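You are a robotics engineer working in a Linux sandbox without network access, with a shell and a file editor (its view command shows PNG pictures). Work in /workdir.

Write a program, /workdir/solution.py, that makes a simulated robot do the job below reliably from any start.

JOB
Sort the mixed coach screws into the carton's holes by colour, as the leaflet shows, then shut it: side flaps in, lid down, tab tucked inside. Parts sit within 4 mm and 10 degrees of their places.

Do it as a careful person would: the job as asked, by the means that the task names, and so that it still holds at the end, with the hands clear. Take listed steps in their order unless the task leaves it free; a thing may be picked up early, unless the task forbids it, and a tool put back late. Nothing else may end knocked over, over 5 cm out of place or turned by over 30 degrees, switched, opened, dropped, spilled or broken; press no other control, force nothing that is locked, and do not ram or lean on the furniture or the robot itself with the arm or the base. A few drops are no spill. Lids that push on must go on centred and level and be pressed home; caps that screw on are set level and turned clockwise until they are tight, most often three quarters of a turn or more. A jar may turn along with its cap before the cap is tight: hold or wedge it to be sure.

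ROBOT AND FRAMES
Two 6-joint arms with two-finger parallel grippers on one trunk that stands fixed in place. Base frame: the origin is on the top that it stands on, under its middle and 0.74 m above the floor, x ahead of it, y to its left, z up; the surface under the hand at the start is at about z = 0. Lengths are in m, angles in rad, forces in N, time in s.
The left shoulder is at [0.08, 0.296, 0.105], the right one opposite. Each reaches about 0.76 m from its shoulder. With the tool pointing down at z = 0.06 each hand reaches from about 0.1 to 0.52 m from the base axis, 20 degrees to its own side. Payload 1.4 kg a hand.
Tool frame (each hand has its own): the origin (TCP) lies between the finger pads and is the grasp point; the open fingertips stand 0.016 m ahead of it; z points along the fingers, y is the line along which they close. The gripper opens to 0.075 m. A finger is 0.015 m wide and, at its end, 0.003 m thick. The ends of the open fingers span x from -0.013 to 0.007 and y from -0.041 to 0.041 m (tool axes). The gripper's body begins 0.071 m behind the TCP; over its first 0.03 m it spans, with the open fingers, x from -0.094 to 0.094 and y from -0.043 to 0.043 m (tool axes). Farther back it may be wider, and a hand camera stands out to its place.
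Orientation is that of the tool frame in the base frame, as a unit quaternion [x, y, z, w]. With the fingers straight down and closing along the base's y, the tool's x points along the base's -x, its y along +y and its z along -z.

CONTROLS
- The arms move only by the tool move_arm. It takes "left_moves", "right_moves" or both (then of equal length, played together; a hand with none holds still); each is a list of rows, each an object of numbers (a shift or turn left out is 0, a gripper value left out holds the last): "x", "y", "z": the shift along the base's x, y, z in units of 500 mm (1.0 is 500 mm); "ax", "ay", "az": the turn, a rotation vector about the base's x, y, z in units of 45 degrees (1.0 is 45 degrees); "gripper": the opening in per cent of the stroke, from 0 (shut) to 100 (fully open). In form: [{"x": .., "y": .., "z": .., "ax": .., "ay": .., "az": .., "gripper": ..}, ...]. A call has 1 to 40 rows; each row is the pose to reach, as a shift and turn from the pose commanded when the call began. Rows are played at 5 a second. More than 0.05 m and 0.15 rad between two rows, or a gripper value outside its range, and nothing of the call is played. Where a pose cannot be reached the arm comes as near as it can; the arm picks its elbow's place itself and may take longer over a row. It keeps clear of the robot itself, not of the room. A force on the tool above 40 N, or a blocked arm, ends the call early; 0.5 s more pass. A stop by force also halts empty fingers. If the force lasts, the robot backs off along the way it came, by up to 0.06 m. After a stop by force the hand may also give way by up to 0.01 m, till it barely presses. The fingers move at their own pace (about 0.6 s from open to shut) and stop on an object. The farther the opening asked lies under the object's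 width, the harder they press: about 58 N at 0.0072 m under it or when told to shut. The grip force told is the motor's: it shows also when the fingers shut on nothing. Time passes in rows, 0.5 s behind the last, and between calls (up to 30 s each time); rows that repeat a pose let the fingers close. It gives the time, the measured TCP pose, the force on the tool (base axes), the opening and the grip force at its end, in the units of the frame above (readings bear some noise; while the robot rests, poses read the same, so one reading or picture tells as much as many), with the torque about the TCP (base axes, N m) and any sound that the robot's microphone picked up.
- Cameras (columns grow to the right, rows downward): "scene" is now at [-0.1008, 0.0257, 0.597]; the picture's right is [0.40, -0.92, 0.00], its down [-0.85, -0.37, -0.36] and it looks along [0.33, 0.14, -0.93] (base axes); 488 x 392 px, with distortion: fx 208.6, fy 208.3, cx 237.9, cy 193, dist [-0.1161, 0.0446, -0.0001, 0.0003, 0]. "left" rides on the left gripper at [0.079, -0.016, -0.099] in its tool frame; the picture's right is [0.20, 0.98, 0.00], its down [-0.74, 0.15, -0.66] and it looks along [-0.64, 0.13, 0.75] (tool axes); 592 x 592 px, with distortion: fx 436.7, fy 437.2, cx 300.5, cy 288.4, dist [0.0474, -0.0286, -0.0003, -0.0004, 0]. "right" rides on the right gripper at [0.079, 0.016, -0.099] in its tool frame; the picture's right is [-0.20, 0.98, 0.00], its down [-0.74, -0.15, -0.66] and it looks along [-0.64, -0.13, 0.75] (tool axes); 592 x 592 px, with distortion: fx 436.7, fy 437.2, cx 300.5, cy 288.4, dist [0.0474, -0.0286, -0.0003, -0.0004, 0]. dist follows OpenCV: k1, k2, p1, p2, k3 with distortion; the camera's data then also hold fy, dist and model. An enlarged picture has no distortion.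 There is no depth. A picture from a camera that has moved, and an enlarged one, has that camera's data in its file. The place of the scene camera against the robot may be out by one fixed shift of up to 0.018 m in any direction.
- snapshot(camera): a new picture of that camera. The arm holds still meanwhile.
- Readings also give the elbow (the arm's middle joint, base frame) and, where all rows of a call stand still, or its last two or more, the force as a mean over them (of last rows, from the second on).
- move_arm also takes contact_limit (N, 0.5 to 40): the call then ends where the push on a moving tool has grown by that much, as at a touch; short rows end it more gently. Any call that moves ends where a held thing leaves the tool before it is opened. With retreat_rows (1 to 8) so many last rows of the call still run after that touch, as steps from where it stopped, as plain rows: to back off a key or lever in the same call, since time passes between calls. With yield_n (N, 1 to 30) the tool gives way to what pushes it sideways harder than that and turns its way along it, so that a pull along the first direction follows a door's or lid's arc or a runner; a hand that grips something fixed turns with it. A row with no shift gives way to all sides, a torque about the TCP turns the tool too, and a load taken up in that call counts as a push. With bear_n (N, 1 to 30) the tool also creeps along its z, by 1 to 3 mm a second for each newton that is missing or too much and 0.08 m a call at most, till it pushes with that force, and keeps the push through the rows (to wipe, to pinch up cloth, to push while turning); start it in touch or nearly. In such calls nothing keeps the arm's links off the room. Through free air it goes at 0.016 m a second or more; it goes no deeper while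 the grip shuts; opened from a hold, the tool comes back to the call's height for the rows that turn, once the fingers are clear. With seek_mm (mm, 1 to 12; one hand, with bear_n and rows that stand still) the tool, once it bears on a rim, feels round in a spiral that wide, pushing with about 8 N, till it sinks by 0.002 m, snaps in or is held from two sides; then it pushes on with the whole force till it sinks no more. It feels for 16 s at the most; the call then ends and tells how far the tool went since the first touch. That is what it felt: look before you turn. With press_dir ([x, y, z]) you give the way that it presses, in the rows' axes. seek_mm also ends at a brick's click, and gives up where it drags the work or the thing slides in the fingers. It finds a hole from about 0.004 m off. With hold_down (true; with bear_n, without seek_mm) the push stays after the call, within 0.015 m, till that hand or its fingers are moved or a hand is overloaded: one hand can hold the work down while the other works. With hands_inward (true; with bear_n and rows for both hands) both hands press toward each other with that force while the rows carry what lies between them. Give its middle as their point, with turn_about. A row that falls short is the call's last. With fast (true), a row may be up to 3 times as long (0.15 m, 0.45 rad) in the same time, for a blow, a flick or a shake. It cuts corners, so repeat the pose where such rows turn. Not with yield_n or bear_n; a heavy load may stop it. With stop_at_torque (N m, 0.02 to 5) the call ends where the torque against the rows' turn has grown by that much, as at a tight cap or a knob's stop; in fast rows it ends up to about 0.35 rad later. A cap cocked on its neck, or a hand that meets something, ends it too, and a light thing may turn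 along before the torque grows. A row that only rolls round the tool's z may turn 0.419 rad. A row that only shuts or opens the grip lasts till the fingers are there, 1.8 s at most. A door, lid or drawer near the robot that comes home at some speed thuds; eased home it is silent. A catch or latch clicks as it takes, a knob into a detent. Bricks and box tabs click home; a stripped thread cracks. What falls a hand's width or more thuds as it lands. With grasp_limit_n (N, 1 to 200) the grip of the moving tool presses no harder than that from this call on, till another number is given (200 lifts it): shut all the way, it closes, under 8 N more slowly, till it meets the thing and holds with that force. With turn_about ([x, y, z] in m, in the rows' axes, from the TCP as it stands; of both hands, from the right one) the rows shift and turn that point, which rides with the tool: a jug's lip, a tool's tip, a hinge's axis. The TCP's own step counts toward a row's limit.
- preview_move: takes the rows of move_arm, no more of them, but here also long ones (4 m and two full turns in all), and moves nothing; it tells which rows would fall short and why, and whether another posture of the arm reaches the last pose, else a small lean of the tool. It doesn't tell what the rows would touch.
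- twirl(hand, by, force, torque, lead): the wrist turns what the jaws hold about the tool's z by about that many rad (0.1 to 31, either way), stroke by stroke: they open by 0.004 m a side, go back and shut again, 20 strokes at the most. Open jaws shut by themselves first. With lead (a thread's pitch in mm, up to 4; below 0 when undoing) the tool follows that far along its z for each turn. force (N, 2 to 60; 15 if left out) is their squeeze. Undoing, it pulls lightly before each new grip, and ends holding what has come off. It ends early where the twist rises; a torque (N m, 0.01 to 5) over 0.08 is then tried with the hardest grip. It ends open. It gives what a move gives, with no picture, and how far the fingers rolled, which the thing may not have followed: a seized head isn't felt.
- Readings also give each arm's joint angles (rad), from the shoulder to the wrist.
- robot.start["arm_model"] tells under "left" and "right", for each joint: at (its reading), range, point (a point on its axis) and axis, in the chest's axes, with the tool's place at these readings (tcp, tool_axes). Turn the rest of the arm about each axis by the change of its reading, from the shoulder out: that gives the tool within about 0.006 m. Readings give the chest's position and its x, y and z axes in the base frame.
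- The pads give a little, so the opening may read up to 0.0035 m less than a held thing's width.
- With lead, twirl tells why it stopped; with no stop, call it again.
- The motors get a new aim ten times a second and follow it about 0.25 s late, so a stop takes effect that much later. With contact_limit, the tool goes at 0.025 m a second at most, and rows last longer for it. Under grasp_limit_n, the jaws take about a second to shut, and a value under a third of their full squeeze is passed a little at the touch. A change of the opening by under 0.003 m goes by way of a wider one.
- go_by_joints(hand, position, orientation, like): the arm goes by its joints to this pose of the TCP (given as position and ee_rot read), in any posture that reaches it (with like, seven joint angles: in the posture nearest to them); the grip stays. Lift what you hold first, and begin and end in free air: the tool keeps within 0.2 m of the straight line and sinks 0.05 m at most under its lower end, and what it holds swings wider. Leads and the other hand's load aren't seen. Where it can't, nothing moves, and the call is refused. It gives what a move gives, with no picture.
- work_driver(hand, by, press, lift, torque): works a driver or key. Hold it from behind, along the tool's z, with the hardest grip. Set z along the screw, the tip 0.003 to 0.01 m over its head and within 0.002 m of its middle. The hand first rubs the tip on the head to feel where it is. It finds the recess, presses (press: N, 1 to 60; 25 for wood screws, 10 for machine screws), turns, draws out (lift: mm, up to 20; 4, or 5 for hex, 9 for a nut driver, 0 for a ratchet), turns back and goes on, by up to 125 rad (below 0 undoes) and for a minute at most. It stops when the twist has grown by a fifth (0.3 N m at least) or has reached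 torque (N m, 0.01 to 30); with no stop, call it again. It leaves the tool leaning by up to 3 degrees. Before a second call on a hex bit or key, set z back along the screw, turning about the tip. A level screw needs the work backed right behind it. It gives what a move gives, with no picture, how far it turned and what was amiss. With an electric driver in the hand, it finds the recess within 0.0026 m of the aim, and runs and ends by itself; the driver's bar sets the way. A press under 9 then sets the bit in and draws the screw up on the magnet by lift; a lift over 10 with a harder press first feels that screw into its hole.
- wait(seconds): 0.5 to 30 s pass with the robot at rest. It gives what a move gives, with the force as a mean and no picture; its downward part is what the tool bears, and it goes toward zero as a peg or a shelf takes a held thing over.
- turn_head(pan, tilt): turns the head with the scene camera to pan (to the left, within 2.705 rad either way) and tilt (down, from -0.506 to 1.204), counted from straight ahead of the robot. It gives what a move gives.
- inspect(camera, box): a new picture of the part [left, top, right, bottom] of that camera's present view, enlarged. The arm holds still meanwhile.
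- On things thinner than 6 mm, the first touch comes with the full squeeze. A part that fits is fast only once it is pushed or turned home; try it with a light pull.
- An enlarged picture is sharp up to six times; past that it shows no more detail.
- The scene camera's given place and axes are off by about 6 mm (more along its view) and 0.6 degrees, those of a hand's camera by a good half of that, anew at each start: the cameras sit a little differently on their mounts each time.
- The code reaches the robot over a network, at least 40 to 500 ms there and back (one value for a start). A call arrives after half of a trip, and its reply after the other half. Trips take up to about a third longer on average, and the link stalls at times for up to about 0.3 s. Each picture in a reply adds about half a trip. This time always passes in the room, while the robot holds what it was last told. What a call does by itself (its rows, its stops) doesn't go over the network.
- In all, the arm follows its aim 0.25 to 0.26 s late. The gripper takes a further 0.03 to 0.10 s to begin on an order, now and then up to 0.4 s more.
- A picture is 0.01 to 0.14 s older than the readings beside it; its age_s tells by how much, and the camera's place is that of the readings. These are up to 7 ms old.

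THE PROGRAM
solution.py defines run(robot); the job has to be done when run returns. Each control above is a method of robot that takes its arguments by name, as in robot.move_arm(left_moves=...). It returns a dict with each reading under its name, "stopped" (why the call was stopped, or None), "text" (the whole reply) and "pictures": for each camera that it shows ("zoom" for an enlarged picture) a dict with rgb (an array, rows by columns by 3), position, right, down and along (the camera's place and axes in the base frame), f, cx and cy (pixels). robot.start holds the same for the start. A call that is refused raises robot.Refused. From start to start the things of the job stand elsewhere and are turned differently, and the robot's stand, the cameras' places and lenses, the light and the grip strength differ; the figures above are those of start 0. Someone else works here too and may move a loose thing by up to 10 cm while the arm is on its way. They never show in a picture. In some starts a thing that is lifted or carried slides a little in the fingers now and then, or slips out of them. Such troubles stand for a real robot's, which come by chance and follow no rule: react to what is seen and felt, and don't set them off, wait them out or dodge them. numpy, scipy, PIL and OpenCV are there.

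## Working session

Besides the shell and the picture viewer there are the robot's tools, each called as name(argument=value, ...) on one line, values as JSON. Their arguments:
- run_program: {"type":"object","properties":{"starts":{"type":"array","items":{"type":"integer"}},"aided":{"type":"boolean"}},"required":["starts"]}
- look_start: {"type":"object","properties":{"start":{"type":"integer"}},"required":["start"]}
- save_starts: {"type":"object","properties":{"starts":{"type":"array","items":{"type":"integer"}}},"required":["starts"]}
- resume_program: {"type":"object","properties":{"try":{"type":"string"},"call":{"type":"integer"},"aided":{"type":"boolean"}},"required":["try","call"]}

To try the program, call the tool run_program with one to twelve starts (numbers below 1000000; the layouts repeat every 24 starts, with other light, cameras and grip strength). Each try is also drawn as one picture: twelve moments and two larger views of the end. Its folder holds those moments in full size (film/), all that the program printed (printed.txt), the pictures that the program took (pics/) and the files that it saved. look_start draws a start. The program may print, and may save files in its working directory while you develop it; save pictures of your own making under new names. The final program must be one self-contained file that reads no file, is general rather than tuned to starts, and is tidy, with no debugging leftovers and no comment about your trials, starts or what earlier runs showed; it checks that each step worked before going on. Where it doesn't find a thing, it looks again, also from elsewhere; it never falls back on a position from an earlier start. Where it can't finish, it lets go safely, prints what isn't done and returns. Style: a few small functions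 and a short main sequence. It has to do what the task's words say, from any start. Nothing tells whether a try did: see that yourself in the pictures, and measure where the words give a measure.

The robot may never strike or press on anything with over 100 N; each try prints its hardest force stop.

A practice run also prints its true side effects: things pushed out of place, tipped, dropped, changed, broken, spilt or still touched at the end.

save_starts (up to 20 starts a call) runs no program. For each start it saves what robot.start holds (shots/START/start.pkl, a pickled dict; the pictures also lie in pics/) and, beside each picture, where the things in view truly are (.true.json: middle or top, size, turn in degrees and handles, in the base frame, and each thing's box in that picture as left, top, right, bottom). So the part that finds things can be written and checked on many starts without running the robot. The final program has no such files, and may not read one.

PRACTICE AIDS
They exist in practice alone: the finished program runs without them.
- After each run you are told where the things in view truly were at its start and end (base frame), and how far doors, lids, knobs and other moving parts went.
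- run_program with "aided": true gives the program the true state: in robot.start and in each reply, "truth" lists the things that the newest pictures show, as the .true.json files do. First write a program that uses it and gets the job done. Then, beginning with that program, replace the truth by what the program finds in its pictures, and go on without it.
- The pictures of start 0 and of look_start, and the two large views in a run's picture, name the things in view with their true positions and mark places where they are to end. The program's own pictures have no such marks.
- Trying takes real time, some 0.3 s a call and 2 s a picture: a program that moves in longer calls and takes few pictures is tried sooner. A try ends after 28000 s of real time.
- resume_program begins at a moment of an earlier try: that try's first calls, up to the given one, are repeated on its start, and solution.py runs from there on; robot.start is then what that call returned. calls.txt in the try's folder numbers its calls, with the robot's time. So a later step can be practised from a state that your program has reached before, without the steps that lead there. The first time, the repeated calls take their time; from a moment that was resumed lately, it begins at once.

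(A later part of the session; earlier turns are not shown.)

```bash
cd /workdir; cat src/d_arm.py src/h_sort.py src/c_belief.py
```

```text
class Arm:
    """One arm. Its poses are the true ones as far as the belief knows; its joint angles are as read."""

    def __init__(self, scene, side):
        start = scene.robot.start
        self.scene, self.side, self.chain = scene, side, Chain(start, side)
        scene.belief.reset(side, Chain.EXPECTED, Chain.SPREAD)
        scene.belief.reset(side + " camera", 0, [3.5 * MM] * 3 + [0.3 * DEG] * 3)
        self.held, self.colour = None, None  # a held screw's pose in the tool frame, and its colour
        self.shunned = []  # postures in which something went wrong
        self.joints = self.chain.zero
        self.read(start)
        self.mount = inverse(self.chain.pose(self.joints)) @ camera_pose(start["pictures"][side])

    def read(self, reply):
        angles = np.array(reply[self.side + "_joint angles"])[Chain.JOINTS]
        turn = Rotation.from_quat(reply[self.side + "_ee_rot"]).as_matrix()
        finer = self.chain.solve(frame(reply[self.side + "_position"], turn), angles)
        keep = np.exp(-np.abs(angles - self.joints).max() / 0.3)  # the play changes as the arm moves
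        self.scene.belief.drift(self.side, Chain.SPREAD[6:12] * np.sqrt(1 - keep ** 2), keep, slice(6, 12))
        self.joints = angles if finer is None else finer
        self.gap, self.force = reply[self.side + "_finger_gap"], np.array(reply[self.side + "_ft_force"])
        if self.held is not None and self.gap < 3 * MM:
            self.held = None
            self.grip(HEAD_FLATS)
            raise Trouble("the screw slipped out of the fingers")

    @property
    def errors(self):
        return self.scene.belief[self.side]

    @property
    def pose(self):
        return self.chain.pose(self.joints, self.errors)

    def solve(self, goal, near=None):
        return self.chain.solve(goal, near, self.errors)

    def balls(self, joints, gap=None, held=None):
        """Balls that fill the upper arm (five), the forearm and wrist (seven), the hand and a held screw."""
        tool, points, axes = self.chain.links(joints, self.errors)
        line = np.vstack([points[1] + np.outer(np.arange(5) / 4, points[2] - points[1]),
                          points[2] + np.outer(np.arange(1, 6) / 5, points[3] - points[2]),
                          points[4], points[4] - 0.03 * axes[4] * axes[0, 2]])
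        hand = hand_balls(round(self.gap if gap is None else gap, 3), self.side)
        screw = [] if held is None else [placed(tool @ held, SCREW_BALLS)]
        return np.vstack([np.c_[line, [0.05, 0.04, 0.04, 0.04, 0.05] + [0.04] * 7], placed(tool, hand), *screw])

    def room(self, joints, obstacles, gap=None, held=None):
        """How far the arm in a posture is from boxes and balls, and its hand from its upper arm."""
        boxes, others = obstacles
        balls = self.balls(joints, gap, held)
        return min(clearance(balls[1:], boxes), spacing(balls, others), spacing(balls[12:], balls[:5]))

    def glide(self, start, end, pace=1.0):
        """Joint angles, row by row, from one posture to another."""
        poses = [self.chain.pose(joints) for joints in np.linspace(start, end, 5)]
        steps = np.array([difference(*pair) for pair in zip(poses, poses[1:])]).reshape(-1, 2, 3)
        rows = 4 * (np.linalg.norm(steps, axis=2) / (0.036, 0.12)).max() / pace
        return list(np.linspace(start, end, int(rows) + 2)[1:])

    def route(self, end):
        """A way to a posture that keeps clear of everything: straight, or by a small detour."""
        start = self.joints
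        room = functools.partial(self.room, obstacles=self.scene.obstacles(self), held=self.held)
        ends = [(self.chain.pose(joints)[:3, 3], room(joints) - 0.3 * abs(room(joints)) - MM)
                for joints in (start, end)]
        margin = min(0.05, self.chain.margin(start), self.chain.margin(end))

        def free(joints):
            place = self.chain.pose(joints)[:3, 3]
            needed = min(tight + 0.15 * np.linalg.norm(place - near) for near, tight in ends)
            return room(joints) >= min(15 * MM, needed)

        lift, chance = np.array([0, -0.6, -0.2, -0.2, 0, 0]), np.random.default_rng(0)
        for detour in np.linspace(0, 1, 150):
            stops = [start + (end - start) * share + detour * (lift + 0.5 * chance.normal(size=6))
                     for share in (0.15, 0.85)]
            legs = list(zip([start] + stops, stops + [end]))
            if min(map(self.chain.margin, stops)) >= margin and all(
                    free(joints) for leg in legs for joints in self.glide(*leg, pace=0.4)):
                return [joints for leg in legs for joints in self.glide(*leg)]
        self.shunned.append(end)
        raise Trouble(f"the {self.side} arm finds no free way")

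    def line(self, *goals, step=15 * MM):
        """Joint angles, row by row, that take the tool straight through these poses."""
        pose, path = self.pose, [self.joints]
        for goal in goals:
            change = difference(pose, goal)
            rows = int(max(np.linalg.norm(change[:3]) / step, np.linalg.norm(change[3:]) / 0.1)) + 1
            for share in np.arange(1, rows + 1) / rows:
                path.append(self.solve(moved(pose, change * share), path[-1]))
                if self.chain.margin(path[-1]) < min(0.005, self.chain.margin(self.joints) - 0.005):
                    raise Trouble(f"the {self.side} arm does not reach")
            pose = goal
        return path[1:]

    def rows(self, path, gap):
        """The rows of move_arm for a path. As it begins at the reading, they make up for any lag."""
        grip = {} if gap is None else {"gripper": float(min(100 * gap / STROKE, 100))}
        steps = [difference(self.chain.pose(path[0]), self.chain.pose(joints)) for joints in path[1:]]
        return [dict(zip(("x", "y", "z", "ax", "ay", "az"), map(float, step / ROW_UNITS)), **grip)
                for step in steps]

    def play(self, path, gap=None, **options):
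        return self.scene.play({self: path}, gap, **options)

    def go(self, *goals, step=15 * MM, gap=None, **options):
        return self.play(self.line(*goals, step=step), gap, **options)

    def press(self, *goals, step, gap=None):
        """Go on against a touch. The next move then begins at the aim and not at the reading."""
        path = self.line(*goals, step=step)
        self.play(path, gap)
        self.joints = path[-1]

    def travel(self, goal):
        end = self.solve(goal)
        if self.chain.margin(end) < 0.02:
            raise Trouble(f"the {self.side} arm does not reach")
        self.play(self.route(end))

    def settle(self, goal):
        """Bring the tool exactly to a pose nearby."""
        for _ in range(4):
            if np.abs(difference(self.pose, goal) * (1, 1, 1, 0.05, 0.05, 0.05)).max() < 0.6 * MM:
                return
            self.go(goal)

    def grip(self, gap, force=200):
        self.play([self.joints] * 2, gap, grasp_limit_n=force)

    def rest(self, swing=0):
        """Stand upright, out of the other arm's and the scene camera's way."""
        stance = REST[self.side] + (swing, 0, 0, 0, 0, 0)
        if np.abs(self.joints - stance).max() > 0.1:
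            self.play(self.route(stance))


# ---------------------------------------------------------------- sorting

def in_hand(lean):
    """The pose in the tool frame of an upright screw taken with this lean."""
    return frame(GRIP_POINT, attitude(0, lean).T @ attitude(0))


def ease(arm, poses, obstacles, gap, held=None, wanted=5 * MM):
    """How well an arm reaches these poses: 1 at best, under 0 if it does not or would touch something."""
    worst, joints = 1, None
    for pose in poses:
        joints = arm.solve(pose, joints)
        worst = min(worst, (arm.chain.margin(joints) - 0.03) / 0.15)
        if worst < 0:
            break
        worst = min(worst, arm.room(joints, obstacles, gap, held) / wanted,
                    *(0.1 + np.abs(joints - shunned).max() / 0.3 for shunned in arm.shunned))
    return worst


def easiest(ways, rate, trouble):
    """The first of some ways that is easy to go, or else the easiest one."""
    best = (0, None)
    for way in ways:
        best = max(best, (rate(way), way), key=lambda pair: pair[0])
        if best[0] > 0.9:
            break
    if best[0] <= 0:
        raise Trouble(trouble)
    return best[1]


def best_grip(arm, screw, held, obstacles, gap):
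    """Of the six ways to hold a standing screw by its flats, the best: its ease and the tool's pose."""
    ways = []
    for turn in np.arange(6) * 60 * DEG:
        tool = screw @ frame(turn=(0, 0, turn)) @ inverse(held)
        score = ease(arm, [raised(tool, height * MM) for height in (35, 2, 15)], obstacles, gap)
        ways.append((score - 0.1 * abs(arm.solve(tool)[5]) if score > 0 else score, tool))
    return max(ways, key=lambda way: way[0])


def plan(scene, colour, arms):
    """Choose a screw of this colour, its hole, the arm and its lean."""
    carton, choices = scene.carton, []
    for arm, lean in itertools.product(arms, (8, 15, 22, 29, 36, 43)):
        obstacles, held = scene.obstacles(arm, resting=True), in_hand(lean)
        picks = [(best_grip(arm, block.screw(socket), held, obstacles, PICK_GAP)[0], block, socket)
                 for block in scene.blocks for socket, name in block.screws.items()
                 if name == colour and scene.nearest_arm(block) is arm]
        if picks:
            pick_ease, block, socket = max(picks, key=lambda pick: pick[0])
            for hole in carton.free_holes(colour):
                place_ease, _ = best_grip(arm, carton.screw(hole), held, obstacles, RELEASE_GAP)
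                near = HOLES[hole][0] * (1 if arm.side == "right" else -1)
                score = min(pick_ease, place_ease)
                choices.append((score > 0, score + 30 * near - abs(lean - 22) / 100, arm, lean, block, socket, hole))
    return max(choices, key=lambda choice: choice[:2], default=(False,))


def above(arm, pose, least=30 * MM, most=65 * MM):
    """The pose straight above this one, as high as the arm comfortably goes."""
    heights = np.arange(most, least, -5 * MM)
    fits = (height for height in heights if arm.chain.margin(arm.solve(raised(pose, height))) > 0.04)
    return raised(pose, next(fits, least))


def viewpoint(arm, thing, heading, lean=20, wanted=20 * MM):
    """A tool pose, turned about as asked, from which the hand's camera has a thing in view."""
    target, obstacles = apply(thing.pose, (0, 0, thing.level)), arm.scene.obstacles(arm)
    poses = (tool_at(target, attitude(heading + swing, lean + tip), apply(arm.mount, np.array([0, -up, 0.94]) * far))
             for up, swing, tip, far in itertools.product(
                 (0.35, 0.5, 0.1), (0, 25, -25, 50, -50, 80, -80), (0, 12, -12, 24), (0.21, 0.24, 0.27)))
    return easiest(poses, lambda pose: ease(arm, [pose], obstacles, PICK_GAP, arm.held, wanted),
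                   f"the {arm.side} hand gets no view of the {thing.name}")


def heading_of(tool):
    """The heading and the lean of a tool pose."""
    return np.arctan2(-tool[0, 1], tool[1, 1]) / DEG, np.arcsin(-tool[2, 0]) / DEG


def check(arm, thing, **search):
    """Look at a thing with the hand's camera; it must be about where it was."""
    view = arm.scene.look(arm)
    if not view.locate(thing, **search):
        raise Trouble(f"the {thing.name} is not where it was")
    return view


def approach(arm, thing, gap, poses, exactly=False):
    """Look at a thing with the hand's camera and go to the first of some poses in its frame."""
    arm.scene.rest(but=arm)
    arm.grip(gap)
    arm.travel(viewpoint(arm, thing, heading_of(thing.pose @ poses[0])[0]))
    check(arm, thing)
    arm.travel(thing.pose @ poses[0])
    if exactly:
        arm.scene.look(arm).locate(thing, reach=10 * MM, turn=2.5 * DEG)
    return [thing.pose @ pose for pose in poses]


def calibrate(arm):
    """Learn the errors of an arm's readings by looking at the carton from two sides."""
    carton = arm.scene.carton
    away = carton.pose[:2, 3] - arm.chain.points[0, :2]
    for swing in (-25, 25):
        arm.travel(viewpoint(arm, carton, np.arctan2(away[1], away[0]) / DEG + swing, wanted=35 * MM))
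        check(arm, carton, reach=45 * MM)


def pick(arm, block, socket, lean):
    """Take a screw out of its block."""
    scene, held = arm.scene, in_hand(lean)

    def grip_pose():
        score, tool = best_grip(arm, block.screw(socket), held, scene.obstacles(arm), PICK_GAP)
        if score < 0:
            raise Trouble("the screw is out of reach")
        return tool

    arm.grip(PICK_GAP)
    arm.travel(viewpoint(arm, block, *heading_of(grip_pose())))
    check(arm, block)
    place = inverse(block.pose) @ grip_pose()
    arm.travel(raised(block.pose @ place, 25 * MM))
    check(arm, block, reach=8 * MM, turn=2.5 * DEG)
    if arm.go(block.pose @ place, step=5 * MM, contact_limit=15):
        raise Trouble("the fingers met something above the screw")
    arm.settle(block.pose @ place)
    held[[0, 2], 3] = apply(inverse(arm.pose), block.screw(socket)[:3, 3])[[0, 2]]
    arm.grip(0)
    scene.note("gripped", arm.gap, held[:3, 3] / MM)
    colour = block.screws.pop(socket)
    if abs(arm.gap - HEAD_FLATS) > 2.5 * MM:
        arm.grip(PICK_GAP)
        raise Trouble("the fingers did not get the screw by its head")
    arm.held, arm.colour = held, colour
    arm.go(above(arm, arm.pose), step=8 * MM)


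def place(arm, hole):
    """Put the held screw into a hole of the carton."""
    scene, carton = arm.scene, arm.scene.carton

    def grip_pose():
        score, tool = best_grip(arm, carton.screw(hole), arm.held, scene.obstacles(arm), RELEASE_GAP)
        if score < 0:
            raise Trouble("the hole is out of reach")
        return tool

    def height():
        return arm.pose[2, 3] - seat[2, 3]

    arm.travel(viewpoint(arm, carton, *heading_of(grip_pose())))
    check(arm, carton)
    seat = inverse(carton.pose) @ grip_pose()
    arm.travel(above(arm, carton.pose @ seat))
    for shift in ((0, 0), (0, 0), (2.5, 0), (-2.5, 0), (0, 2.5), (0, -2.5), (5, 0), (-5, 0)):
        aim = seat @ frame(np.array([*shift, 0]) * MM)
        arm.go(raised(carton.pose @ aim, 31 * MM))
        check(arm, carton, reach=8 * MM, turn=2.5 * DEG)
        arm.settle(raised(carton.pose @ aim, 29 * MM))
        scene.note("over hole", hole)
        arm.go(raised(carton.pose @ aim, 12 * MM), step=3 * MM)
        scene.note("probe", arm.force, difference(carton.pose @ seat, arm.pose)[:3] / MM)
        if height() < 19.5 * MM:
            break
    else:
        raise Trouble("the screw does not go into its hole")
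    arm.go(raised(arm.pose, -height()), step=4 * MM)
    scene.note("seated", arm.force, difference(carton.pose @ seat, arm.pose)[:3] / MM)
    arm.held, carton.screws[hole] = None, arm.colour
    arm.grip(RELEASE_GAP)
    scene.belief.drift(carton.name, (1 * MM, 1 * MM, 0.5 * DEG))
    arm.go(above(arm, arm.pose))


def sort(scene):
    """Bring the screws from the blocks to the carton, in the leaflet's order."""
    carton = scene.carton
    if min(carton.flaps.values()) <= AJAR:
        return
    missing = [colour for hole, colour in enumerate(HOLE_COLOURS) if hole not in carton.screws]
    for arm in reversed(scene.arms.values()) if missing else ():
        scene.rest(but=arm)
        calibrate(arm)
    for colour in missing:
        choice = plan(scene, colour, [arm])
        if not choice[0]:
            choice = plan(scene, colour, scene.arms.values())
        if not choice[0]:
            raise Trouble(f"no {colour} screw can be brought to its hole")
        _, score, arm, lean, block, socket, hole = choice
        scene.note("plan", colour, arm.side, lean, block.name, socket, hole, score)
        scene.rest(but=arm)
        pick(arm, block, socket, lean)
        place(arm, hole)
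    view = scene.review()
    scene.note("a", "filled")
    carton.screws = {hole: colour for hole, colour in carton.screws.items() if view.hole_is_filled(carton, hole)}
    if scene.lost():
        raise Trouble("a hole of the carton is empty")


class Belief:
    """A Kalman filter over named entries: errors of the arms and cameras, places of the things."""

    def __init__(self):
        self.slots, self.mean, self.cov = {}, np.zeros(0), np.zeros((0, 0))

    def __getitem__(self, name):
        return self.mean[self.slots[name]]

    def copy(self):
        twin = Belief()
        twin.adopt(self)
        return twin

    def adopt(self, other):
        self.slots, self.mean, self.cov = dict(other.slots), other.mean.copy(), other.cov.copy()

    def reset(self, name, value, spread):
        """Begin an entry anew."""
        if name not in self.slots:
            self.slots[name] = len(self.mean) + np.arange(len(spread))
            self.mean, self.cov = (np.pad(part, (0, len(spread))) for part in (self.mean, self.cov))
        self.drift(name, spread, keep=0)
        self.mean[self.slots[name]] = value

    def drift(self, name, spread, keep=1, part=slice(None)):
        """Let an entry, or a part of it, keep only a share of its value and change by chance."""
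        slot = self.slots[name][part]
        self.mean[slot] *= keep
        self.cov[slot] *= keep
        self.cov[:, slot] *= keep
        self.cov[slot, slot] += np.square(spread)

    def given(self, misfit, names, start=None, outlier=np.inf):
        """The belief after a measurement, and how many standard deviations off that was.

        misfit(belief) gives the measurement's errors in standard deviations; it depends on `names`.
        """
        trial, prior = (start or self).copy(), np.linalg.inv(self.cov)
        for _ in range(3):
            errors = misfit(trial)
            slope = np.zeros((len(trial.mean), len(errors)))
            for index in np.concatenate([self.slots[name] for name in names]):
                trial.mean[index] += 1e-5
                slope[index] = (misfit(trial) - errors) / 1e-5
                trial.mean[index] -= 1e-5
            weighted = slope / (1 + (errors / outlier) ** 2)
            trial.cov = np.linalg.inv(prior + weighted @ slope.T)
            trial.mean += trial.cov @ (prior @ (self.mean - trial.mean) - weighted @ errors)
        shift = trial.mean - self.mean
        return trial, np.sqrt(shift @ prior @ shift + (misfit(trial) ** 2).sum())
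```

```bash
cd /workdir; cat src/b_kin.py; cat dev/dbg.py dev/drop.py dev/x6.py dev/t5.py dev/t21.py dev/t23.py dev/t25.py; cat dev/build.sh; ls; ls runs 2>/dev/null | tail -30
```

```text
# ---------------------------------------------------------------- arms

class Chain:
    """The kinematics of one arm: from joint readings, given their errors, to true poses and back."""

    JOINTS = [0, 1, 3, 4, 5, 6]
    # Errors: offsets and play of the joints, sag of shoulder and wrist, shift and tilt of the foot.
    EXPECTED = np.r_[np.zeros(12), 0.012, 0.015, np.zeros(5)]
    SPREAD = np.r_[[0.022] * 6, [0.0013] * 6, 0.008, 0.005, 0.006, 0.004, 0.003, 0.008, 0.012]
    EXACT = np.zeros(19)

    def __init__(self, start, side):
        model, chest = start["arm_model"][side], np.array(start["chest position"])
        self.zero = np.array(model["at"])[self.JOINTS]
        self.low, self.high = np.array(model["range"])[self.JOINTS].T
        self.points = np.array(model["point"])[self.JOINTS] + chest
        axes = np.array(model["axis"])[self.JOINTS]
        self.axes = axes / np.linalg.norm(axes, axis=1, keepdims=True)
        turn = Rotation.from_matrix(np.array(model["tool_axes"]).T).as_matrix()
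        self.tool = frame(np.array(model["tcp"]) + chest, turn)

    def links(self, joints, errors=EXACT):
        """The tool's pose, and each joint's point and axis."""
        sag = (0, errors[12] * np.sin(joints[1]), 0, errors[13] * np.sin(sum(joints[1:4])), 0, 0)
        angles = joints - self.zero + errors[:6] + errors[6:12] + sag
        turn, shift, points, axes = cv2.Rodrigues(np.append(errors[17:19], 0))[0], errors[14:17], [], []
        for point, axis, angle in zip(self.points, self.axes, angles):
            points.append(turn @ point + shift)
            axes.append(turn @ axis)
            turn = turn @ cv2.Rodrigues(axis * angle)[0]
            shift = points[-1] - turn @ point
        return frame(shift, turn) @ self.tool, np.array(points), np.array(axes)

    def pose(self, joints, errors=EXACT):
        return self.links(joints, errors)[0]

    def solve(self, goal, joints=None, errors=EXACT):
        """Joint readings for a tool pose, regardless of the joints' ranges; None if there are none."""
        if joints is None:
            wrist = apply(goal, (-0.044, 0, -0.17)) - self.points[0]
            joints = np.array([np.arctan2(wrist[1], wrist[0]) * self.axes[0, 2], 0.1, 1.8, 1, 1.57, 0])
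        weight = np.array([1, 1, 1, 0.2, 0.2, 0.2])
        for _ in range(20):
            pose, points, axes = self.links(joints, errors)
            error = difference(pose, goal) * weight
            if np.abs(error).max() < 3e-5:
                return joints
            jacobian = np.hstack([np.cross(axes, pose[:3, 3] - points), axes]) * weight
            step = np.linalg.solve(jacobian @ jacobian.T + 1e-5 * np.eye(6), jacobian @ error)
            joints = joints + step * min(1, 0.6 / np.abs(step).max())
        return None

    def margin(self, joints):
        """How far (rad) the joints are from their ends, and the arm from a singular posture."""
        if joints is None:
            return -1
        _, points, axes = self.links(joints)
        wrist_out = (points[4] - points[0])[:2] @ (axes[1, 1], -axes[1, 0])
        return min((joints - self.low).min(), (self.high - joints).min(), joints[2] / 2 - 0.25, 4 * wrist_out - 0.12)


# ======== development harness (not part of the final program)
import pickle, time, traceback, os
np.set_printoptions(precision=2, suppress=True, linewidth=200)
SCENE, STATES, BASE = [], {}, [0]
_scene_init = Scene.__init__
def _scene_init2(s, r): _scene_init(s, r); SCENE[:] = [s]
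Scene.__init__ = _scene_init2
def dump_state(s):
    return dict(belief=(dict(s.belief.slots), s.belief.mean.copy(), s.belief.cov.copy()), things=[t.name for t in s.things],
                screws={t.name: dict(t.screws) for t in [s.carton] + s.blocks}, angles=dict(s.carton.angles),
                arms={k: (a.joints.copy(), a.gap, None if a.held is None else a.held.copy(), a.force, a.colour) for k, a in s.arms.items()},
                overview=OVER[0])
OVER = [None]
def load_state(s, st):
    s.belief.slots, s.belief.mean, s.belief.cov = dict(st['belief'][0]), st['belief'][1].copy(), st['belief'][2].copy()
    allt = {t.name: t for t in [s.carton, s.leaflet] + s.blocks}
    s.things = [allt[n] for n in st['things']]
    for n, v in st['screws'].items(): allt[n].screws = dict(v)
    s.carton.flaps = {k: st['angles'][k] for k in ('left', 'right')}
    if 'lid' not in s.belief.slots: s.carton.expect_lid(st['angles']['lid'])
    for k, v in st['arms'].items(): a = s.arms[k]; a.joints, a.gap, a.held, a.force = v[:4]; a.colour = (v[4:] or [None])[0]
    if st['overview'] is not None: OVER[0] = st['overview']; s.overview = View(s, st['overview'])
class Recorder:
    def __init__(s, robot):
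        s._r = robot; s.start = robot.start; s.Refused = robot.Refused; s.log = []; s.truth = robot.start.get('truth', []); s.time = 0
    def __getattr__(s, name):
        def call(**kw):
            if SCENE: STATES[BASE[0] + len(s.log)] = dump_state(SCENE[0])
            r = getattr(s._r, name)(**kw)
            if name == 'snapshot' and kw['camera'] == 'scene': OVER[0] = r['pictures']['scene']
            s.log.append((name, kw, r)); s.truth = r.get('truth', s.truth); s.time = r.get('time', s.time)
            if r.get('stopped'): NOTE.write('   STOP %s\n' % r['stopped'])
            for l in r['text'].split('\n'):
                if 'sound' in l.lower() or 'heard' in l.lower(): NOTE.write('   TEXT %s\n' % l[:300])
            return r
        return call
NOTE = open('notes.txt', 'w')
def _fmt(w):
    if isinstance(w, (float, np.floating)): return '%.3g' % w
    if isinstance(w, (list, tuple)): return '[' + ' '.join(map(_fmt, w)) + ']'
    return str(w)
def _true_carton(s):
    t = [t for t in s.robot.truth if t['name'] == 'coach screw carton']
    return on_table(*t[0]['centre'][:2], t[0]['yaw'] * DEG) if t else None
def _now(t):
    if 'now' in t: return t['now']
    for v in t.values():
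        if isinstance(v, dict) and 'now' in v: return v['now']
def _note(s, *words):
    extra = ''
    if words[0] == 'locate':
        p = s.belief[words[2]] if words[2] in s.belief.slots else None
        ts = [t for t in s.robot.truth if t['name'] in ('coach screw carton', 'screw block') and np.linalg.norm(p[:2] - t['centre'][:2]) < .05]
        if ts: extra = ' prior err %s %.1f' % ((p[:2] - ts[0]['centre'][:2]) / MM, p[2] / DEG - ts[0]['yaw'])
    if words[0] in ('over hole', 'seated', 'plan', 'truth') and _true_carton(s) is not None:
        C = inverse(_true_carton(s))
        for t in s.robot.truth:
            if t['name'].endswith('coach screw'):
                p = apply(C, t['centre']) / MM
                if abs(p[0]) < 90 and abs(p[1]) < 60: extra += ' %s%s t%s y%.0f' % (t['name'][0], p.round().astype(int), t['tilt'], (t['yaw'] - yaw_of(inverse(C)) / DEG + 30) % 60 - 30)
    if words[0] == 'a':
        for t in s.robot.truth:
            if t['name'] == 'coach screw carton': extra += ' C%s %s' % (np.round(np.array(t['centre'][:2]) * 1000).astype(int), t['yaw']) + (' tilt %s' % t['tilt'] if t.get('tilt') else '')
        for key, word in (('L', 'left coach'), ('R', 'right coach'), ('lid', 'carton lid'), ('tab', 'carton tab')):
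            for t in s.robot.truth:
                if word in t['name']: extra += ' %s %s' % (key, _now(t))
    NOTE.write('#%d t%.0f %s%s\n' % (s.robot._r.i if isinstance(getattr(s.robot._r, '__dict__', {}).get('i'), int) else BASE[0] + len(s.robot.log), s.robot.time, ' '.join(map(_fmt, words)), extra)); NOTE.flush()
Scene.note = _note
_run = run
def run(robot):
    rec = Recorder(robot); t0 = time.time()
    try: _run(rec)
    except Exception: traceback.print_exc(file=NOTE); print(traceback.format_exc()[-300:])
    NOTE.write('real %.0f s cpu %.0f\n' % (time.time() - t0, time.process_time())); NOTE.flush()
    pickle.dump((rec.start, rec.log), open('log.pkl', 'wb'))
    STATES[BASE[0] + len(rec.log)] = dump_state(SCENE[0]); pickle.dump((rec.start, STATES), open('states.pkl', 'wb'))


# ======== practice hook: let go of the screw after so many rows of its carry
DROP = {'rows': None}
_play = Scene.play
def _play_drop(s, paths, gap=None, **options):
    arm = next(iter(paths)); path = paths[arm]
    if DROP['rows'] is None or arm.held is None: return _play(s, paths, gap, **options)
    if DROP['rows'] >= min(len(path), 36): DROP['rows'] -= min(len(path), 36); return _play(s, paths, gap, **options)
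    k, DROP['rows'] = DROP['rows'], None
    rows = arm.rows([arm.joints] + path[:k + 3], None)
    for r in rows[k:]: r['gripper'] = 30.0
    arm.held = None; s.note('DROP at', arm.chain.pose(path[k], arm.errors)[:3, 3] / MM)
    arm.read(s.robot.move_arm(**{arm.side + '_moves': rows}))
    raise Trouble('let go for practice')
Scene.play = _play_drop
def strays(s):
    C = inverse(_true_carton(s)) if _true_carton(s) is not None else np.eye(4)
    return ['%s%s tilt %s' % (t['name'][0], (apply(C, t['centre']) / MM).round().astype(int), t.get('tilt')) for t in s.robot.truth
            if t['name'].endswith('coach screw') and (t.get('tilt', 0) > 10 or t['centre'][2] > .032)]
ATTEMPTS = 14
_place, RNG = place, []
def place(arm, *a):
    if not RNG: RNG.append(np.random.default_rng(int(abs(arm.scene.robot.start['left_ft_force'][0]) * 1000 + arm.scene.robot.start['left_position'][0] * 1e5)))
    DROP['rows'] = int(RNG[0].integers(0, 17)) if RNG[0].random() < 0.45 and len(RNG) < 5 else None
    if DROP['rows'] is not None: RNG.append(0)
    _place(arm, *a); DROP['rows'] = None
def shut(scene): pass
_note0 = Scene.note
def _note1(s, *words):
    if words[0] == 'locate' and words[3] > 40 and words[4] > 0.7: return
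    if words[0] in ('fallen', 'nipped', 'loose', 'stood', 'down'):
        words += tuple('%s%s t%s' % (t['name'][0], (np.array(t['centre']) * 1000).round().astype(int), t.get('tilt')) for t in s.robot.truth if t['name'].endswith('coach screw') and (t.get('tilt', 0) > 10 or t['centre'][2] > .032))
    _note0(s, *words)
Scene.note = _note1
_gather, FAILS = gather, []
def gather(scene):
    if len(FAILS) >= 2: raise SystemError('enough')
    try: _gather(scene); FAILS.clear()
    except Trouble: FAILS.append(1); raise
# rectify the lid from logged pictures
import sys,pickle,glob
import numpy as np
exec(''.join(open(f).read() for f in sorted(glob.glob('src/*.py')))+open('dev/dbg.py').read().replace("open('notes.txt', 'w')","sys.stdout"))
class R:pass
def view_at(run,k):
    start,states=pickle.load(open(run+'/states.pkl','rb'));_,log=pickle.load(open(run+'/log.pkl','rb'))
    base=min(states);r=R();r.start=start;r.truth=[];r.log=[];r.time=0;r._r=r
    s=Scene(r);load_state(s,states[k-1]);name,kw,rep=log[k-1-base];pic=list(rep['pictures'].values())[0]
    return s,View(s,pic,s.arms.get(kw['camera'])),rep
def pics(run):
    start,states=pickle.load(open(run+'/states.pkl','rb'));_,log=pickle.load(open(run+'/log.pkl','rb'))
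    return [(min(states)+i+1,e[0],e[1]['camera']) for i,e in enumerate(log) if e[0] in('snapshot','inspect')]
if __name__=='__main__':
    run='runs/029_start1';print(pics(run));out=[]
    for k,_,_ in pics(run)[:3]:
        s,v,_=view_at(run,k)
        g=np.dstack(np.meshgrid(np.arange(-90,90,.25),np.arange(55,-55,-.25),[58.5]))*MM
        px=v.pixels(apply(s.carton.pose,g));im=np.dstack([sample(v.rgb[...,c],px) for c in (2,1,0)]).astype(np.uint8).copy()
        for x in range(-80,81,10):
            for y in range(-50,51,10):cv2.circle(im,((x+90)*4,(55-y)*4),1,(0,255,0),-1)
        out.append(im)
    cv2.imwrite('dev/v2.png',np.vstack(out[1:]))
# coverage of the whole recovery chain on random lying screws
exec(open('dev/t2.py').read().split("if __name__")[0])
res={}
for n in map(int,sys.argv[1:]):
    rng=np.random.default_rng(n)
    for i in range(3):
        s=layout(n);k=rng.integers(0,8);s.carton.screws={h:'y' for h in range(k)};kind=('in','out','block')[i]
        for _ in range(k+1):
            full=[(b,q) for b in s.blocks for q in b.screws]
            if full:b,q=full[rng.integers(len(full))];del b.screws[q]
        th=s.blocks[rng.integers(len(s.blocks))] if kind=='block' else s.carton
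        while True:
            head=rng.uniform((-75,-45),(75,45))*MM if kind=='in' else rng.uniform((-160,-70),(160,90))*MM if kind=='out' else rng.uniform(-70,70,2)*MM
            if kind=='out' and (np.abs(head)<s.carton.half).all():continue
            screw=lying(th.pose,th.floor(head),rng.uniform(0,6.28))
            if clearance(placed(screw,SCREW_BALLS*(1,1,1,0.65)),s.boxes())>0:break
        t0=time.time();ready=ready_grips(s);t1=time.time()-t0;r=''
        try:
            for _ in range(3):
                grips=ready
                if not any(take_ease(w)>0 for w in take_ways(screw,grips)):grips=list(itertools.product(s.arms.values(),NIPS,(0,24,32)))
                arm,gap,poses,held=easiest(take_ways(screw,grips),take_ease,'T');r+='t'
                _,_,b,poses=easiest(itertools.chain(stand_ways(arm,held),lay_ways(arm,held)),put_ease,'P')
                if len(poses)>3:r+='S';break
                r+='l';screw=raised(poses[-1],-2*MM)@held
        except Trouble as e:r+=str(e)+'!'
        res.setdefault(kind,[]).append(r)
        print(n,kind,k,r,'ready',''.join('%s%d'%(a.side[0],NIPS.index(p)) for a,p,_ in ready),'%.0f/%.0fs'%(t1,time.time()-t0),end=' | ',flush=True)
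print();print({k:Counter(v) for k,v in res.items()})
# stray scores with and without filling the reference's gaps
exec(open('dev/t8.py').read().split("def state")[0]);Scene.note=lambda *a:None
import re
def fill(p):
    idx=ndimage.distance_transform_edt(np.isnan(p[0]),return_distances=False,return_indices=True)
    return p[:,idx[0],idx[1]]
for run in sys.argv[1:]:
    run=glob.glob('runs/'+run+'*')[0];_,log=pickle.load(open(run+'/log.pkl','rb'));start,states=pickle.load(open(run+'/states.pkl','rb'))
    r=R();r.start=start;r.truth=[];r.log=[];r.time=0;r._r=r;s=Scene(r)
    def plans(k):
        out=[]
        for i,th in enumerate((s.carton,*s.blocks)):
            load_state(s,states[k-3+i]);out.append(View(s,log[k-3+i][2]['pictures']['zoom']).plan(th))
        return out
    L=[l for l in open(run+'/notes.txt') if ' fallen ' in l and 'TROUBLE' not in l]
    ref=plans(int(L[0].split()[0][1:])+5);o=[]
    for l in L[1:]:
        k=int(l.split()[0][1:])
        if 'None' in l:continue
        new=plans(k);m=re.search(r'[ybz]\[([^\]]*)\] t(\d+)',l);true=np.array(m.group(1).split(),float)[:2]*MM if m else None;row=[]
        for f in (lambda p:p,fill):
            sc,head,yaw,th=max(((*screw_outline(n-f(b)),th) for n,b,th in zip(new,ref,(s.carton,*s.blocks))),key=lambda x:x[0])
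            c=apply(lying(th.pose,th.floor(head),yaw),(0,0,.02))[:2]
            row.append('%.2f%s'%(sc,'' if true is None else '+' if np.linalg.norm(c-true)<.014 else '-'))
        o.append('>'.join(row))
    print(run[5:],' '.join(o),flush=True);del log,states
# picture of reference / after / change plans: t25.py run:call:index ...
exec(open('dev/t8.py').read().split("def state")[0]);Scene.note=lambda *a:None
from PIL import Image
rows=[]
for a in sys.argv[1:]:
    run,k,i=a.split(':');k,i=int(k),int(i)
    run=glob.glob('runs/'+run+'*')[0];_,log=pickle.load(open(run+'/log.pkl','rb'));start,states=pickle.load(open(run+'/states.pkl','rb'))
    r=R();r.start=start;r.truth=[];r.log=[];r.time=0;r._r=r;s=Scene(r)
    def plan(k):
        load_state(s,states[k-3+i]);return View(s,log[k-3+i][2]['pictures']['zoom']).plan((s.carton,*s.blocks)[i])
    k0=int([l for l in open(run+'/notes.txt') if ' fallen ' in l][0].split()[0][1:])+5
    b,n=plan(k0),plan(k);c=n-b;c-=np.nanmedian(c,axis=(1,2),keepdims=True);print(screw_outline(n-b))
    rows.append(np.hstack([np.nan_to_num(np.moveaxis(x,0,2),nan=0)[::-1].clip(0,255) for x in (np.exp(b)-10,np.exp(n)-10,128+200*c)]))
    del log,states
Image.fromarray(np.vstack(rows).astype(np.uint8)).save('/tmp/a.png')
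#!/bin/bash
cd /workdir
cat src/*.py "$@" > solution.py
python3 -c "import ast,sys;ast.parse(open('solution.py').read())"
dev
pics
runs
shots
solution.py
src
start0
051_start77
051_start78
051_start86
051_start89
052_start100
052_start101
052_start102
052_start91
052_start92
052_start93
052_start94
052_start95
052_start96
052_start97
052_start98
052_start99
053_start85
053_start89
054_start103
054_start104
054_start105
054_start106
054_start107
054_start108
054_start109
054_start110
054_start111
054_start112
054_start113
054_start114
```

```bash
cd /workdir; ls runs/054_start105 runs/054_start105/film; ls runs/054_start105/pics | wc -l; for n in 105 109 112; do echo == $n; cat runs/054_start$n/printed.txt | cut -c1-150 | head -5; grep -n "stopped\|left the\|thud" runs/054_start$n/calls.txt | head; head -60 runs/054_start$n/calls.txt | cut -c1-110 | tail -28; done; df -h . | tail -1; cat dev/t2.py dev/t8.py
```

```text
runs/054_start105:
calls.txt
film
film.png
pics
printed.txt
solution.py

runs/054_start105/film:
00_0s.png
01_37s.png
02_81s.png
03_119s.png
04_163s.png
05_233s.png
06_328s.png
07_463s.png
08_566s.png
09_642s.png
10_681s.png
11_762s.png
356
== 105
Looking things over again: the screw slipped out of the fingers.
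Looking things over again: not every screw is to be seen.
Looking things over again: not every screw is to be seen.
Looking things over again: a hole of the carton is empty.
Looking things over again: not every screw is to be seen.
33 67.6 s move_arm
34 68.4 s move_arm
35 69.3 s move_arm
36 70.2 s move_arm
37 71.0 s move_arm
38 72.4 s move_arm
39 75.0 s move_arm
40 78.4 s move_arm
41 78.5 s snapshot
42 80.9 s move_arm
43 82.2 s move_arm
44 82.3 s snapshot
45 83.7 s move_arm
46 84.5 s move_arm
47 85.3 s move_arm
48 87.3 s move_arm
49 88.8 s move_arm
50 89.8 s move_arm
51 91.5 s move_arm
52 94.8 s move_arm
53 97.7 s move_arm
54 97.8 s snapshot
55 100.4 s move_arm
56 100.5 s snapshot
57 103.2 s move_arm
58 104.1 s move_arm
59 104.9 s move_arm
60 105.8 s move_arm
== 109
Looking things over again: the screw slipped out of the fingers.
Looking things over again: not every screw is to be seen.
Looking things over again: not every screw is to be seen.
Looking things over again: not every screw is to be seen.
Looking things over again: not every screw is to be seen.
33 75.4 s move_arm
34 76.4 s move_arm
35 77.5 s move_arm
36 79.0 s move_arm
37 81.7 s move_arm
38 86.0 s move_arm
39 86.4 s snapshot
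40 89.0 s move_arm
41 90.5 s move_arm
42 90.8 s snapshot
43 92.5 s move_arm
44 94.6 s move_arm
45 96.3 s move_arm
46 97.9 s move_arm
47 99.7 s move_arm
48 103.3 s move_arm
49 106.6 s move_arm
50 106.9 s snapshot
51 109.6 s move_arm
52 109.9 s snapshot
53 112.8 s move_arm
54 114.5 s move_arm
55 117.3 s move_arm
56 123.8 s move_arm
57 125.2 s move_arm
58 129.8 s move_arm
59 131.1 s turn_head
60 131.5 s snapshot
== 112
Looking things over again: the screw slipped out of the fingers.
Looking things over again: not every screw is to be seen.
Looking things over again: not every screw is to be seen.
Looking things over again: a hole of the carton is empty.
Looking things over again: not every screw is to be seen.
33 71.6 s move_arm
34 72.9 s move_arm
35 75.5 s move_arm
36 79.6 s move_arm
37 81.1 s move_arm
38 84.6 s move_arm
39 85.8 s turn_head
40 86.0 s snapshot
41 88.7 s inspect
42 94.3 s inspect
43 100.6 s inspect
44 105.6 s inspect
45 106.2 s inspect
46 110.2 s inspect
47 114.0 s inspect
48 118.0 s inspect
49 118.3 s inspect
50 118.7 s inspect
51 120.3 s turn_head
52 120.5 s snapshot
53 123.4 s inspect
54 129.3 s inspect
55 136.8 s inspect
56 142.0 s inspect
57 142.6 s inspect
58 146.6 s inspect
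59 150.4 s inspect
60 154.4 s inspect
/dev/vda        252G   12G   70G  15% /
# offline planning check on all layouts (truth from shots; left block from logs where hidden)
import sys,pickle,time,glob,json
import numpy as np
np.set_printoptions(precision=3,suppress=True,linewidth=170)
exec(''.join(open(f).read() for f in sorted(glob.glob('src/*.py'))))
class R: pass
def layout(n):
    T=[]
    for f in glob.glob(f'shots/{n}/pics/*.true.json'):
        for t in json.load(open(f))['things']:
            if not any(u['name']==t['name'] and u['centre']==t['centre'] for u in T):T.append(t)
    r=R();r.start=pickle.load(open(f'shots/{n}/start.pkl','rb'));s=Scene(r);bl=list(s.blocks)
    for t in T:
        p=np.r_[t['centre'][:2],t.get('yaw',0)*DEG]
        if t['name']=='coach screw carton':th=s.carton
        elif t['name']=='screw block':th=bl.pop(0);th.screws={0:'yellow',3:'yellow',1:'black',2:'zinc'}
        elif t['name']=='leaflet':th=s.leaflet;p[:2]=apply(on_table(*p),(0,-0.096,0))[:2]
        else:continue
        s.belief.reset(th.name,p,UNKNOWN_PLACE);s.things.append(th)
    for b in bl:s.blocks.remove(b)
    for b in s.blocks:
        b.screws={}
        for k in range(4):
            c=b.screw(k)[:2,3]
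            for t in T:
                if t['name'].endswith('coach screw') and np.linalg.norm(c-t['centre'][:2])<.01:b.screws[k]=t['name'].split()[0]
    for b in s.blocks:
        rest=['black','yellow','zinc','yellow']
        for c in b.screws.values():rest.remove(c)
        for k in range(4):
            if k not in b.screws:b.screws[k]=rest.pop()
    for a in s.arms.values():s.belief.mean[s.belief.slots[a.side][:6]]=np.random.default_rng(n+len(a.side)).normal(size=6)*1.3*DEG
    for a in s.arms.values():put(a,REST[a.side])
    return s
def put(a,q):a.joints=q.copy()
if __name__=='__main__':
  for n in map(int,sys.argv[1:]):
    s=layout(n);t0=time.time();out=[];last=None
    for colour in HOLE_COLOURS:
        ch=plan(s,colour,[last]) if last else (False,)
        if not ch[0]:ch=plan(s,colour,list(s.arms.values()))
        if not ch[0]:out.append('FAIL '+colour);continue
        _,sc,arm,lean,block,socket,hole=ch;ob=s.obstacles(arm)
        a,ta=best_grip(arm,block.screw(socket),in_hand(lean),ob,PICK_GAP);b,tb=best_grip(arm,s.carton.screw(hole),in_hand(lean),ob,RELEASE_GAP)
        v=''
        try:va=viewpoint(arm,block,*heading_of(ta));v+='%d'%round(heading_of(va)[0]-heading_of(ta)[0])
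        except Trouble:v+='X'
        arm.held=in_hand(lean)
        try:vb=viewpoint(arm,s.carton,*heading_of(tb));v+='/%d'%round(heading_of(vb)[0]-heading_of(tb)[0])
        except Trouble:v+='/X'
        arm.held=None
        out.append('%s%d:%d %.1f %s'%(arm.side[0],hole,lean,min(a,b),v if v!='0/0' else ''));last=arm
        s.carton.screws[hole]=block.screws.pop(socket)
    print(n,len(s.blocks),'%.0fs'%(time.time()-t0),' | '.join(out))
exec(open('dev/t5.py').read().split("if __name__")[0])
def state(run,k=None):
    start,states=pickle.load(open(run+'/states.pkl','rb'));r=R();r.start=start;r.truth=[];r.log=[];r.time=0;r._r=r
    s=Scene(r);load_state(s,states[k or max(states)]);return s
def overlay(run,k,name=None,scale=1.5):
    s,v,_=view_at(run,k);s2=state(run,k)
    im=cv2.resize((v.rgb*(0.6+0.4*v.free[...,None])).astype(np.uint8)[...,::-1],None,fx=scale,fy=scale,interpolation=cv2.INTER_CUBIC)
    for sc,col in((s,(0,0,255)),(s2,(0,255,0))):
        for th in sc.things:
            if name and th.name!=name:continue
            b=sc.belief;eye=v.pose(b)[:3,3];P=apply(th.pose,th.edges(apply(inverse(th.pose),eye),b)[:,0]);P=P[~hidden(eye,P,sc.boxes())]
            for p in v.pixels(P,b):cv2.circle(im,(int((p[0]+.5)*scale),int((p[1]+.5)*scale)),1,col,-1)
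    return im
```

```bash
cd /workdir; cat > dev/sheet2.py <<'E'
import sys,glob
from PIL import Image
fs=sys.argv[2:];w=int(sys.argv[1]);ims=[Image.open(f).convert('RGB') for f in fs]
ims=[i.resize((w,int(i.height*w/i.width))) for i in ims];n=min(len(ims),max(1,1500//w));h=max(i.height for i in ims)
S=Image.new('RGB',(n*w,h*((len(ims)+n-1)//n)))
for k,i in enumerate(ims):S.paste(i,(k%n*w,k//n*h))
S.save('/tmp/a.png')
E
ls runs/054_start105/pics | grep png | head -40 | tr '\n' ' '; python3 dev/sheet2.py 480 $(for n in 103 105 107 109 112 114; do ls runs/054_start$n/pics/*scene.png | sed -n 2p; done)
```

```text
000_left.png 000_right.png 000_scene.png 002_left.png 005_left.png 006_right.png 008_right.png 010_scene.png 011_zoom.png 012_zoom.png 014_zoom.png 016_zoom.png 017_zoom.png 018_zoom.png 019_zoom.png 020_zoom.png 022_zoom.png 025_right.png 027_right.png 031_left.png 034_left.png 038_left.png 040_left.png 051_left.png 055_left.png 067_left.png 070_left.png 084_scene.png 085_zoom.png 086_zoom.png 088_zoom.png 090_zoom.png 091_zoom.png 092_zoom.png 094_zoom.png 095_zoom.png 097_zoom.png 098_zoom.png 100_scene.png 101_zoom.png 
```

View /tmp/a.png

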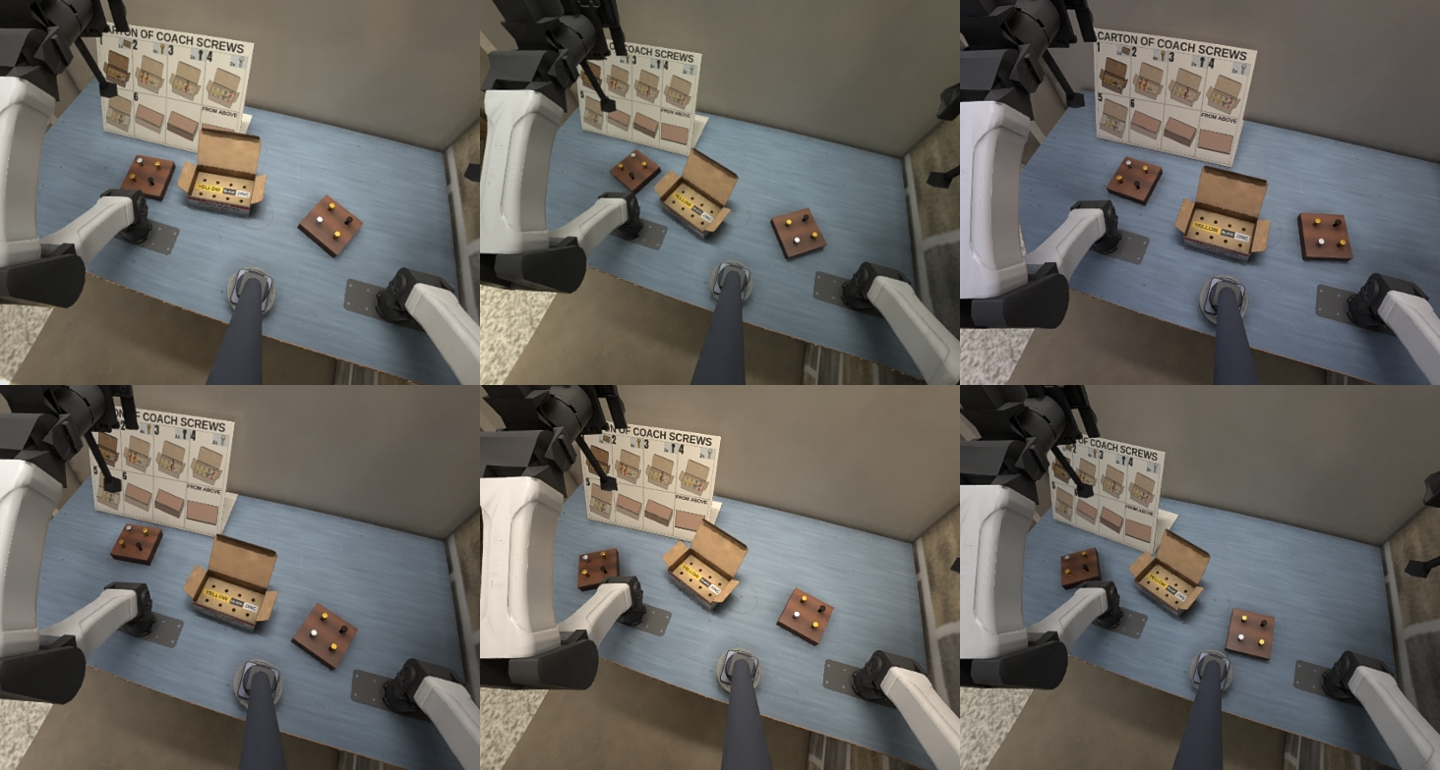

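```bash
cd /workdir; cat src/i_shut.py | head -70; ls shots | tr '\n' ' '; python3 - <<'E'
import pickle,numpy as np
s=pickle.load(open('shots/0/start.pkl','rb'));print(np.array(s['arm_model']['left']['range']).round(2))
E
grep -h " fallen " runs/04[89]*/notes.txt runs/05[013]*/notes.txt | grep -o "[ybz]\[[^]]*\] t[0-9]*" | sort | uniq | tr '\n' ';'
```

```text
# ---------------------------------------------------------------- shutting

def touching(arm, part, angle, spot, turn, finger):
    """The tool pose in which a finger touches a card at this angle, with its tip over a spot (mm) of the card.

    `finger` is where that finger stands along the tool's y; 0 means both, shut.
    """
    carton, balls = arm.scene.carton, hand_balls(2 * abs(finger), arm.side)
    card = carton.pose @ hinge(part, {**carton.angles, part: angle})
    tool = tool_at(apply(card, np.array([*spot, 0]) * MM), turn, FINGERTIP + (0, finger, 0))
    balls = placed(inverse(card) @ tool, balls[(balls[:, 1] * finger >= 0) & (balls[:, 2] > -50 * MM)])
    half = np.array(CARDS[part]) * (MM, MM / 2)
    aside = np.linalg.norm(np.maximum(np.abs(balls[:, :2] - (0, half[1])) - half, 0), axis=1)
    over = aside < balls[:, 3]
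    return frame(card[:3, 2] * (np.sqrt(balls[over, 3] ** 2 - aside[over] ** 2) - balls[over, 2]).max()) @ tool


def sweep(arm, part, end, *way):
    """The poses that bring a finger behind an open card and push it along its arc."""
    start = OPEN[part] + 8 / CARDS[part][1] / DEG
    poses = [touching(arm, part, angle, *way) for angle in np.linspace(start, end, 12)]
    return [poses[0] @ frame((0, 0, -30 * MM))] + poses


def slant(arm, part, spot, turn, finger):
    """The angle at which a finger meets an open card."""
    card = arm.scene.carton.pose @ hinge(part, OPEN)
    tip = apply(inverse(card) @ touching(arm, part, OPEN[part], spot, turn, finger), FINGERTIP + (0, finger, 0)) / MM
    return np.arctan2(tip[2] - 2.5, CARDS[part][1] - tip[1]) / DEG


def lengthwise(arm):
    """The heading along the carton from this arm's end of it."""
    return yaw_of(arm.scene.carton.pose) / DEG + (0 if arm.side == "left" else 180)


def choose(scene, ways, avoided=()):
    """An easy one of some ways (arm, gap, poses), with its poses in the carton's frame.

    Of the carton, only the boxes in `avoided` are in the way.
    """
    def rate(way):
        arm, gap, poses = way
        boxes, balls = scene.obstacles(arm, without=scene.carton, resting=True)
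        return ease(arm, poses, ([*boxes, *avoided], balls), gap, wanted=8 * MM)

    arm, gap, poses = easiest(ways, rate, "no hand gets at the carton to shut it")
    scene.note("way", "", rate((arm, gap, poses)), arm.side, heading_of(poses[2]))
    return arm, gap, [inverse(scene.carton.pose) @ pose for pose in poses]


def flap_ways(scene, part):
    carton = scene.carton
    for arm in sorted(scene.arms.values(), key=lambda arm: arm.side != part):
        ways = []
        for swing, lean, roll, x, finger in itertools.product(
                range(-180, 180, 30), (-10, 0, 15, 30, 45), (0, -15, 15), (0, -20, 20), (0, -0.035, 0.035)):
            way = (x, 24), attitude(lengthwise(arm) + swing, lean, roll), finger
            ways.append((slant(arm, part, *way), abs(x) / 10 + abs(roll) / 5, way))
        for angle, _, way in sorted(ways, key=lambda way: max(way[0], 30) + way[1]):
            if angle < 58 and arm.chain.margin(arm.solve(touching(arm, part, 12, *way))) > 0.03:
                yield arm, 2 * abs(way[2]), sweep(arm, part, 12, *way)


def lid_ways(scene):
    """Along the lid's arc until it meets the flaps, then straight down, which drags the carton least."""
    for roll, swing, x, lean, side in itertools.product(
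            (0, 12, -12), (0, 20, -20, 40, -40), (0, -25, 25), (20, 32, 8, 44), ("right", "left")):
0 1 10 11 12 13 14 15 16 17 18 19 2 20 21 22 23 24 25 26 27 3 4 5 6 7 8 9 [[-2.58  3.02]
 [-1.54  2.06]
 [ 0.    0.  ]
 [ 0.03  3.05]
 [-1.54  1.54]
 [ 0.03  3.11]
 [-2.06  2.06]]
b[ 146 -112   33] t86;b[ 192 -112   33] t86;b[ 202 -102   33] t86;b[ 219 -210   33] t88;b[122 -86  33] t86;b[122 -88  33] t86;b[126 -64  33] t86;b[139 323   5] t86;b[146  50  33] t86;b[163  69  33] t86;b[172 346  33] t86;b[174 -53  33] t86;b[184 315   5] t86;b[211 124  33] t86;b[216   0   5] t86;b[220 255   5] t86;b[223 263  33] t86;b[224 259  33] t86;b[234 269   5] t86;b[240  38   5] t86;b[243  30   5] t86;b[246 190   5] t86;b[247 298  33] t86;y[ 150 -114   33] t86;y[ 186 -236    5] t86;y[ 214 -234    5] t86;y[ 215 -100   33] t86;y[ 217 -172    5] t86;y[168  47  45] t33;y[170  47  45] t34;y[171 -87  32] t90;y[175 -91  33] t86;y[181 410  33] t86;y[189 152  33] t86;y[205 199  33] t86;y[215 190  33] t86;y[222 399  33] t86;y[226 232   5] t86;y[235 320  33] t86;y[242 287   5] t86;y[248 284  33] t86;y[252 270  33] t86;y[254 -55   5] t86;y[257 286   5] t86;y[259 383  33] t86;y[261 298  22] t21;y[275 346   5] t86;y[283 188   5] t86;y[297 -67  33] t86;y[332 198   5] t86;z[127 113  33] t86;z[129 -62  33] t86;z[133 118  33] t86;z[140 450  33] t86;z[142 -84  33] t86;z[210 114  33] t86;z[216  96  33] t86;z[266 251   5] t86;
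```

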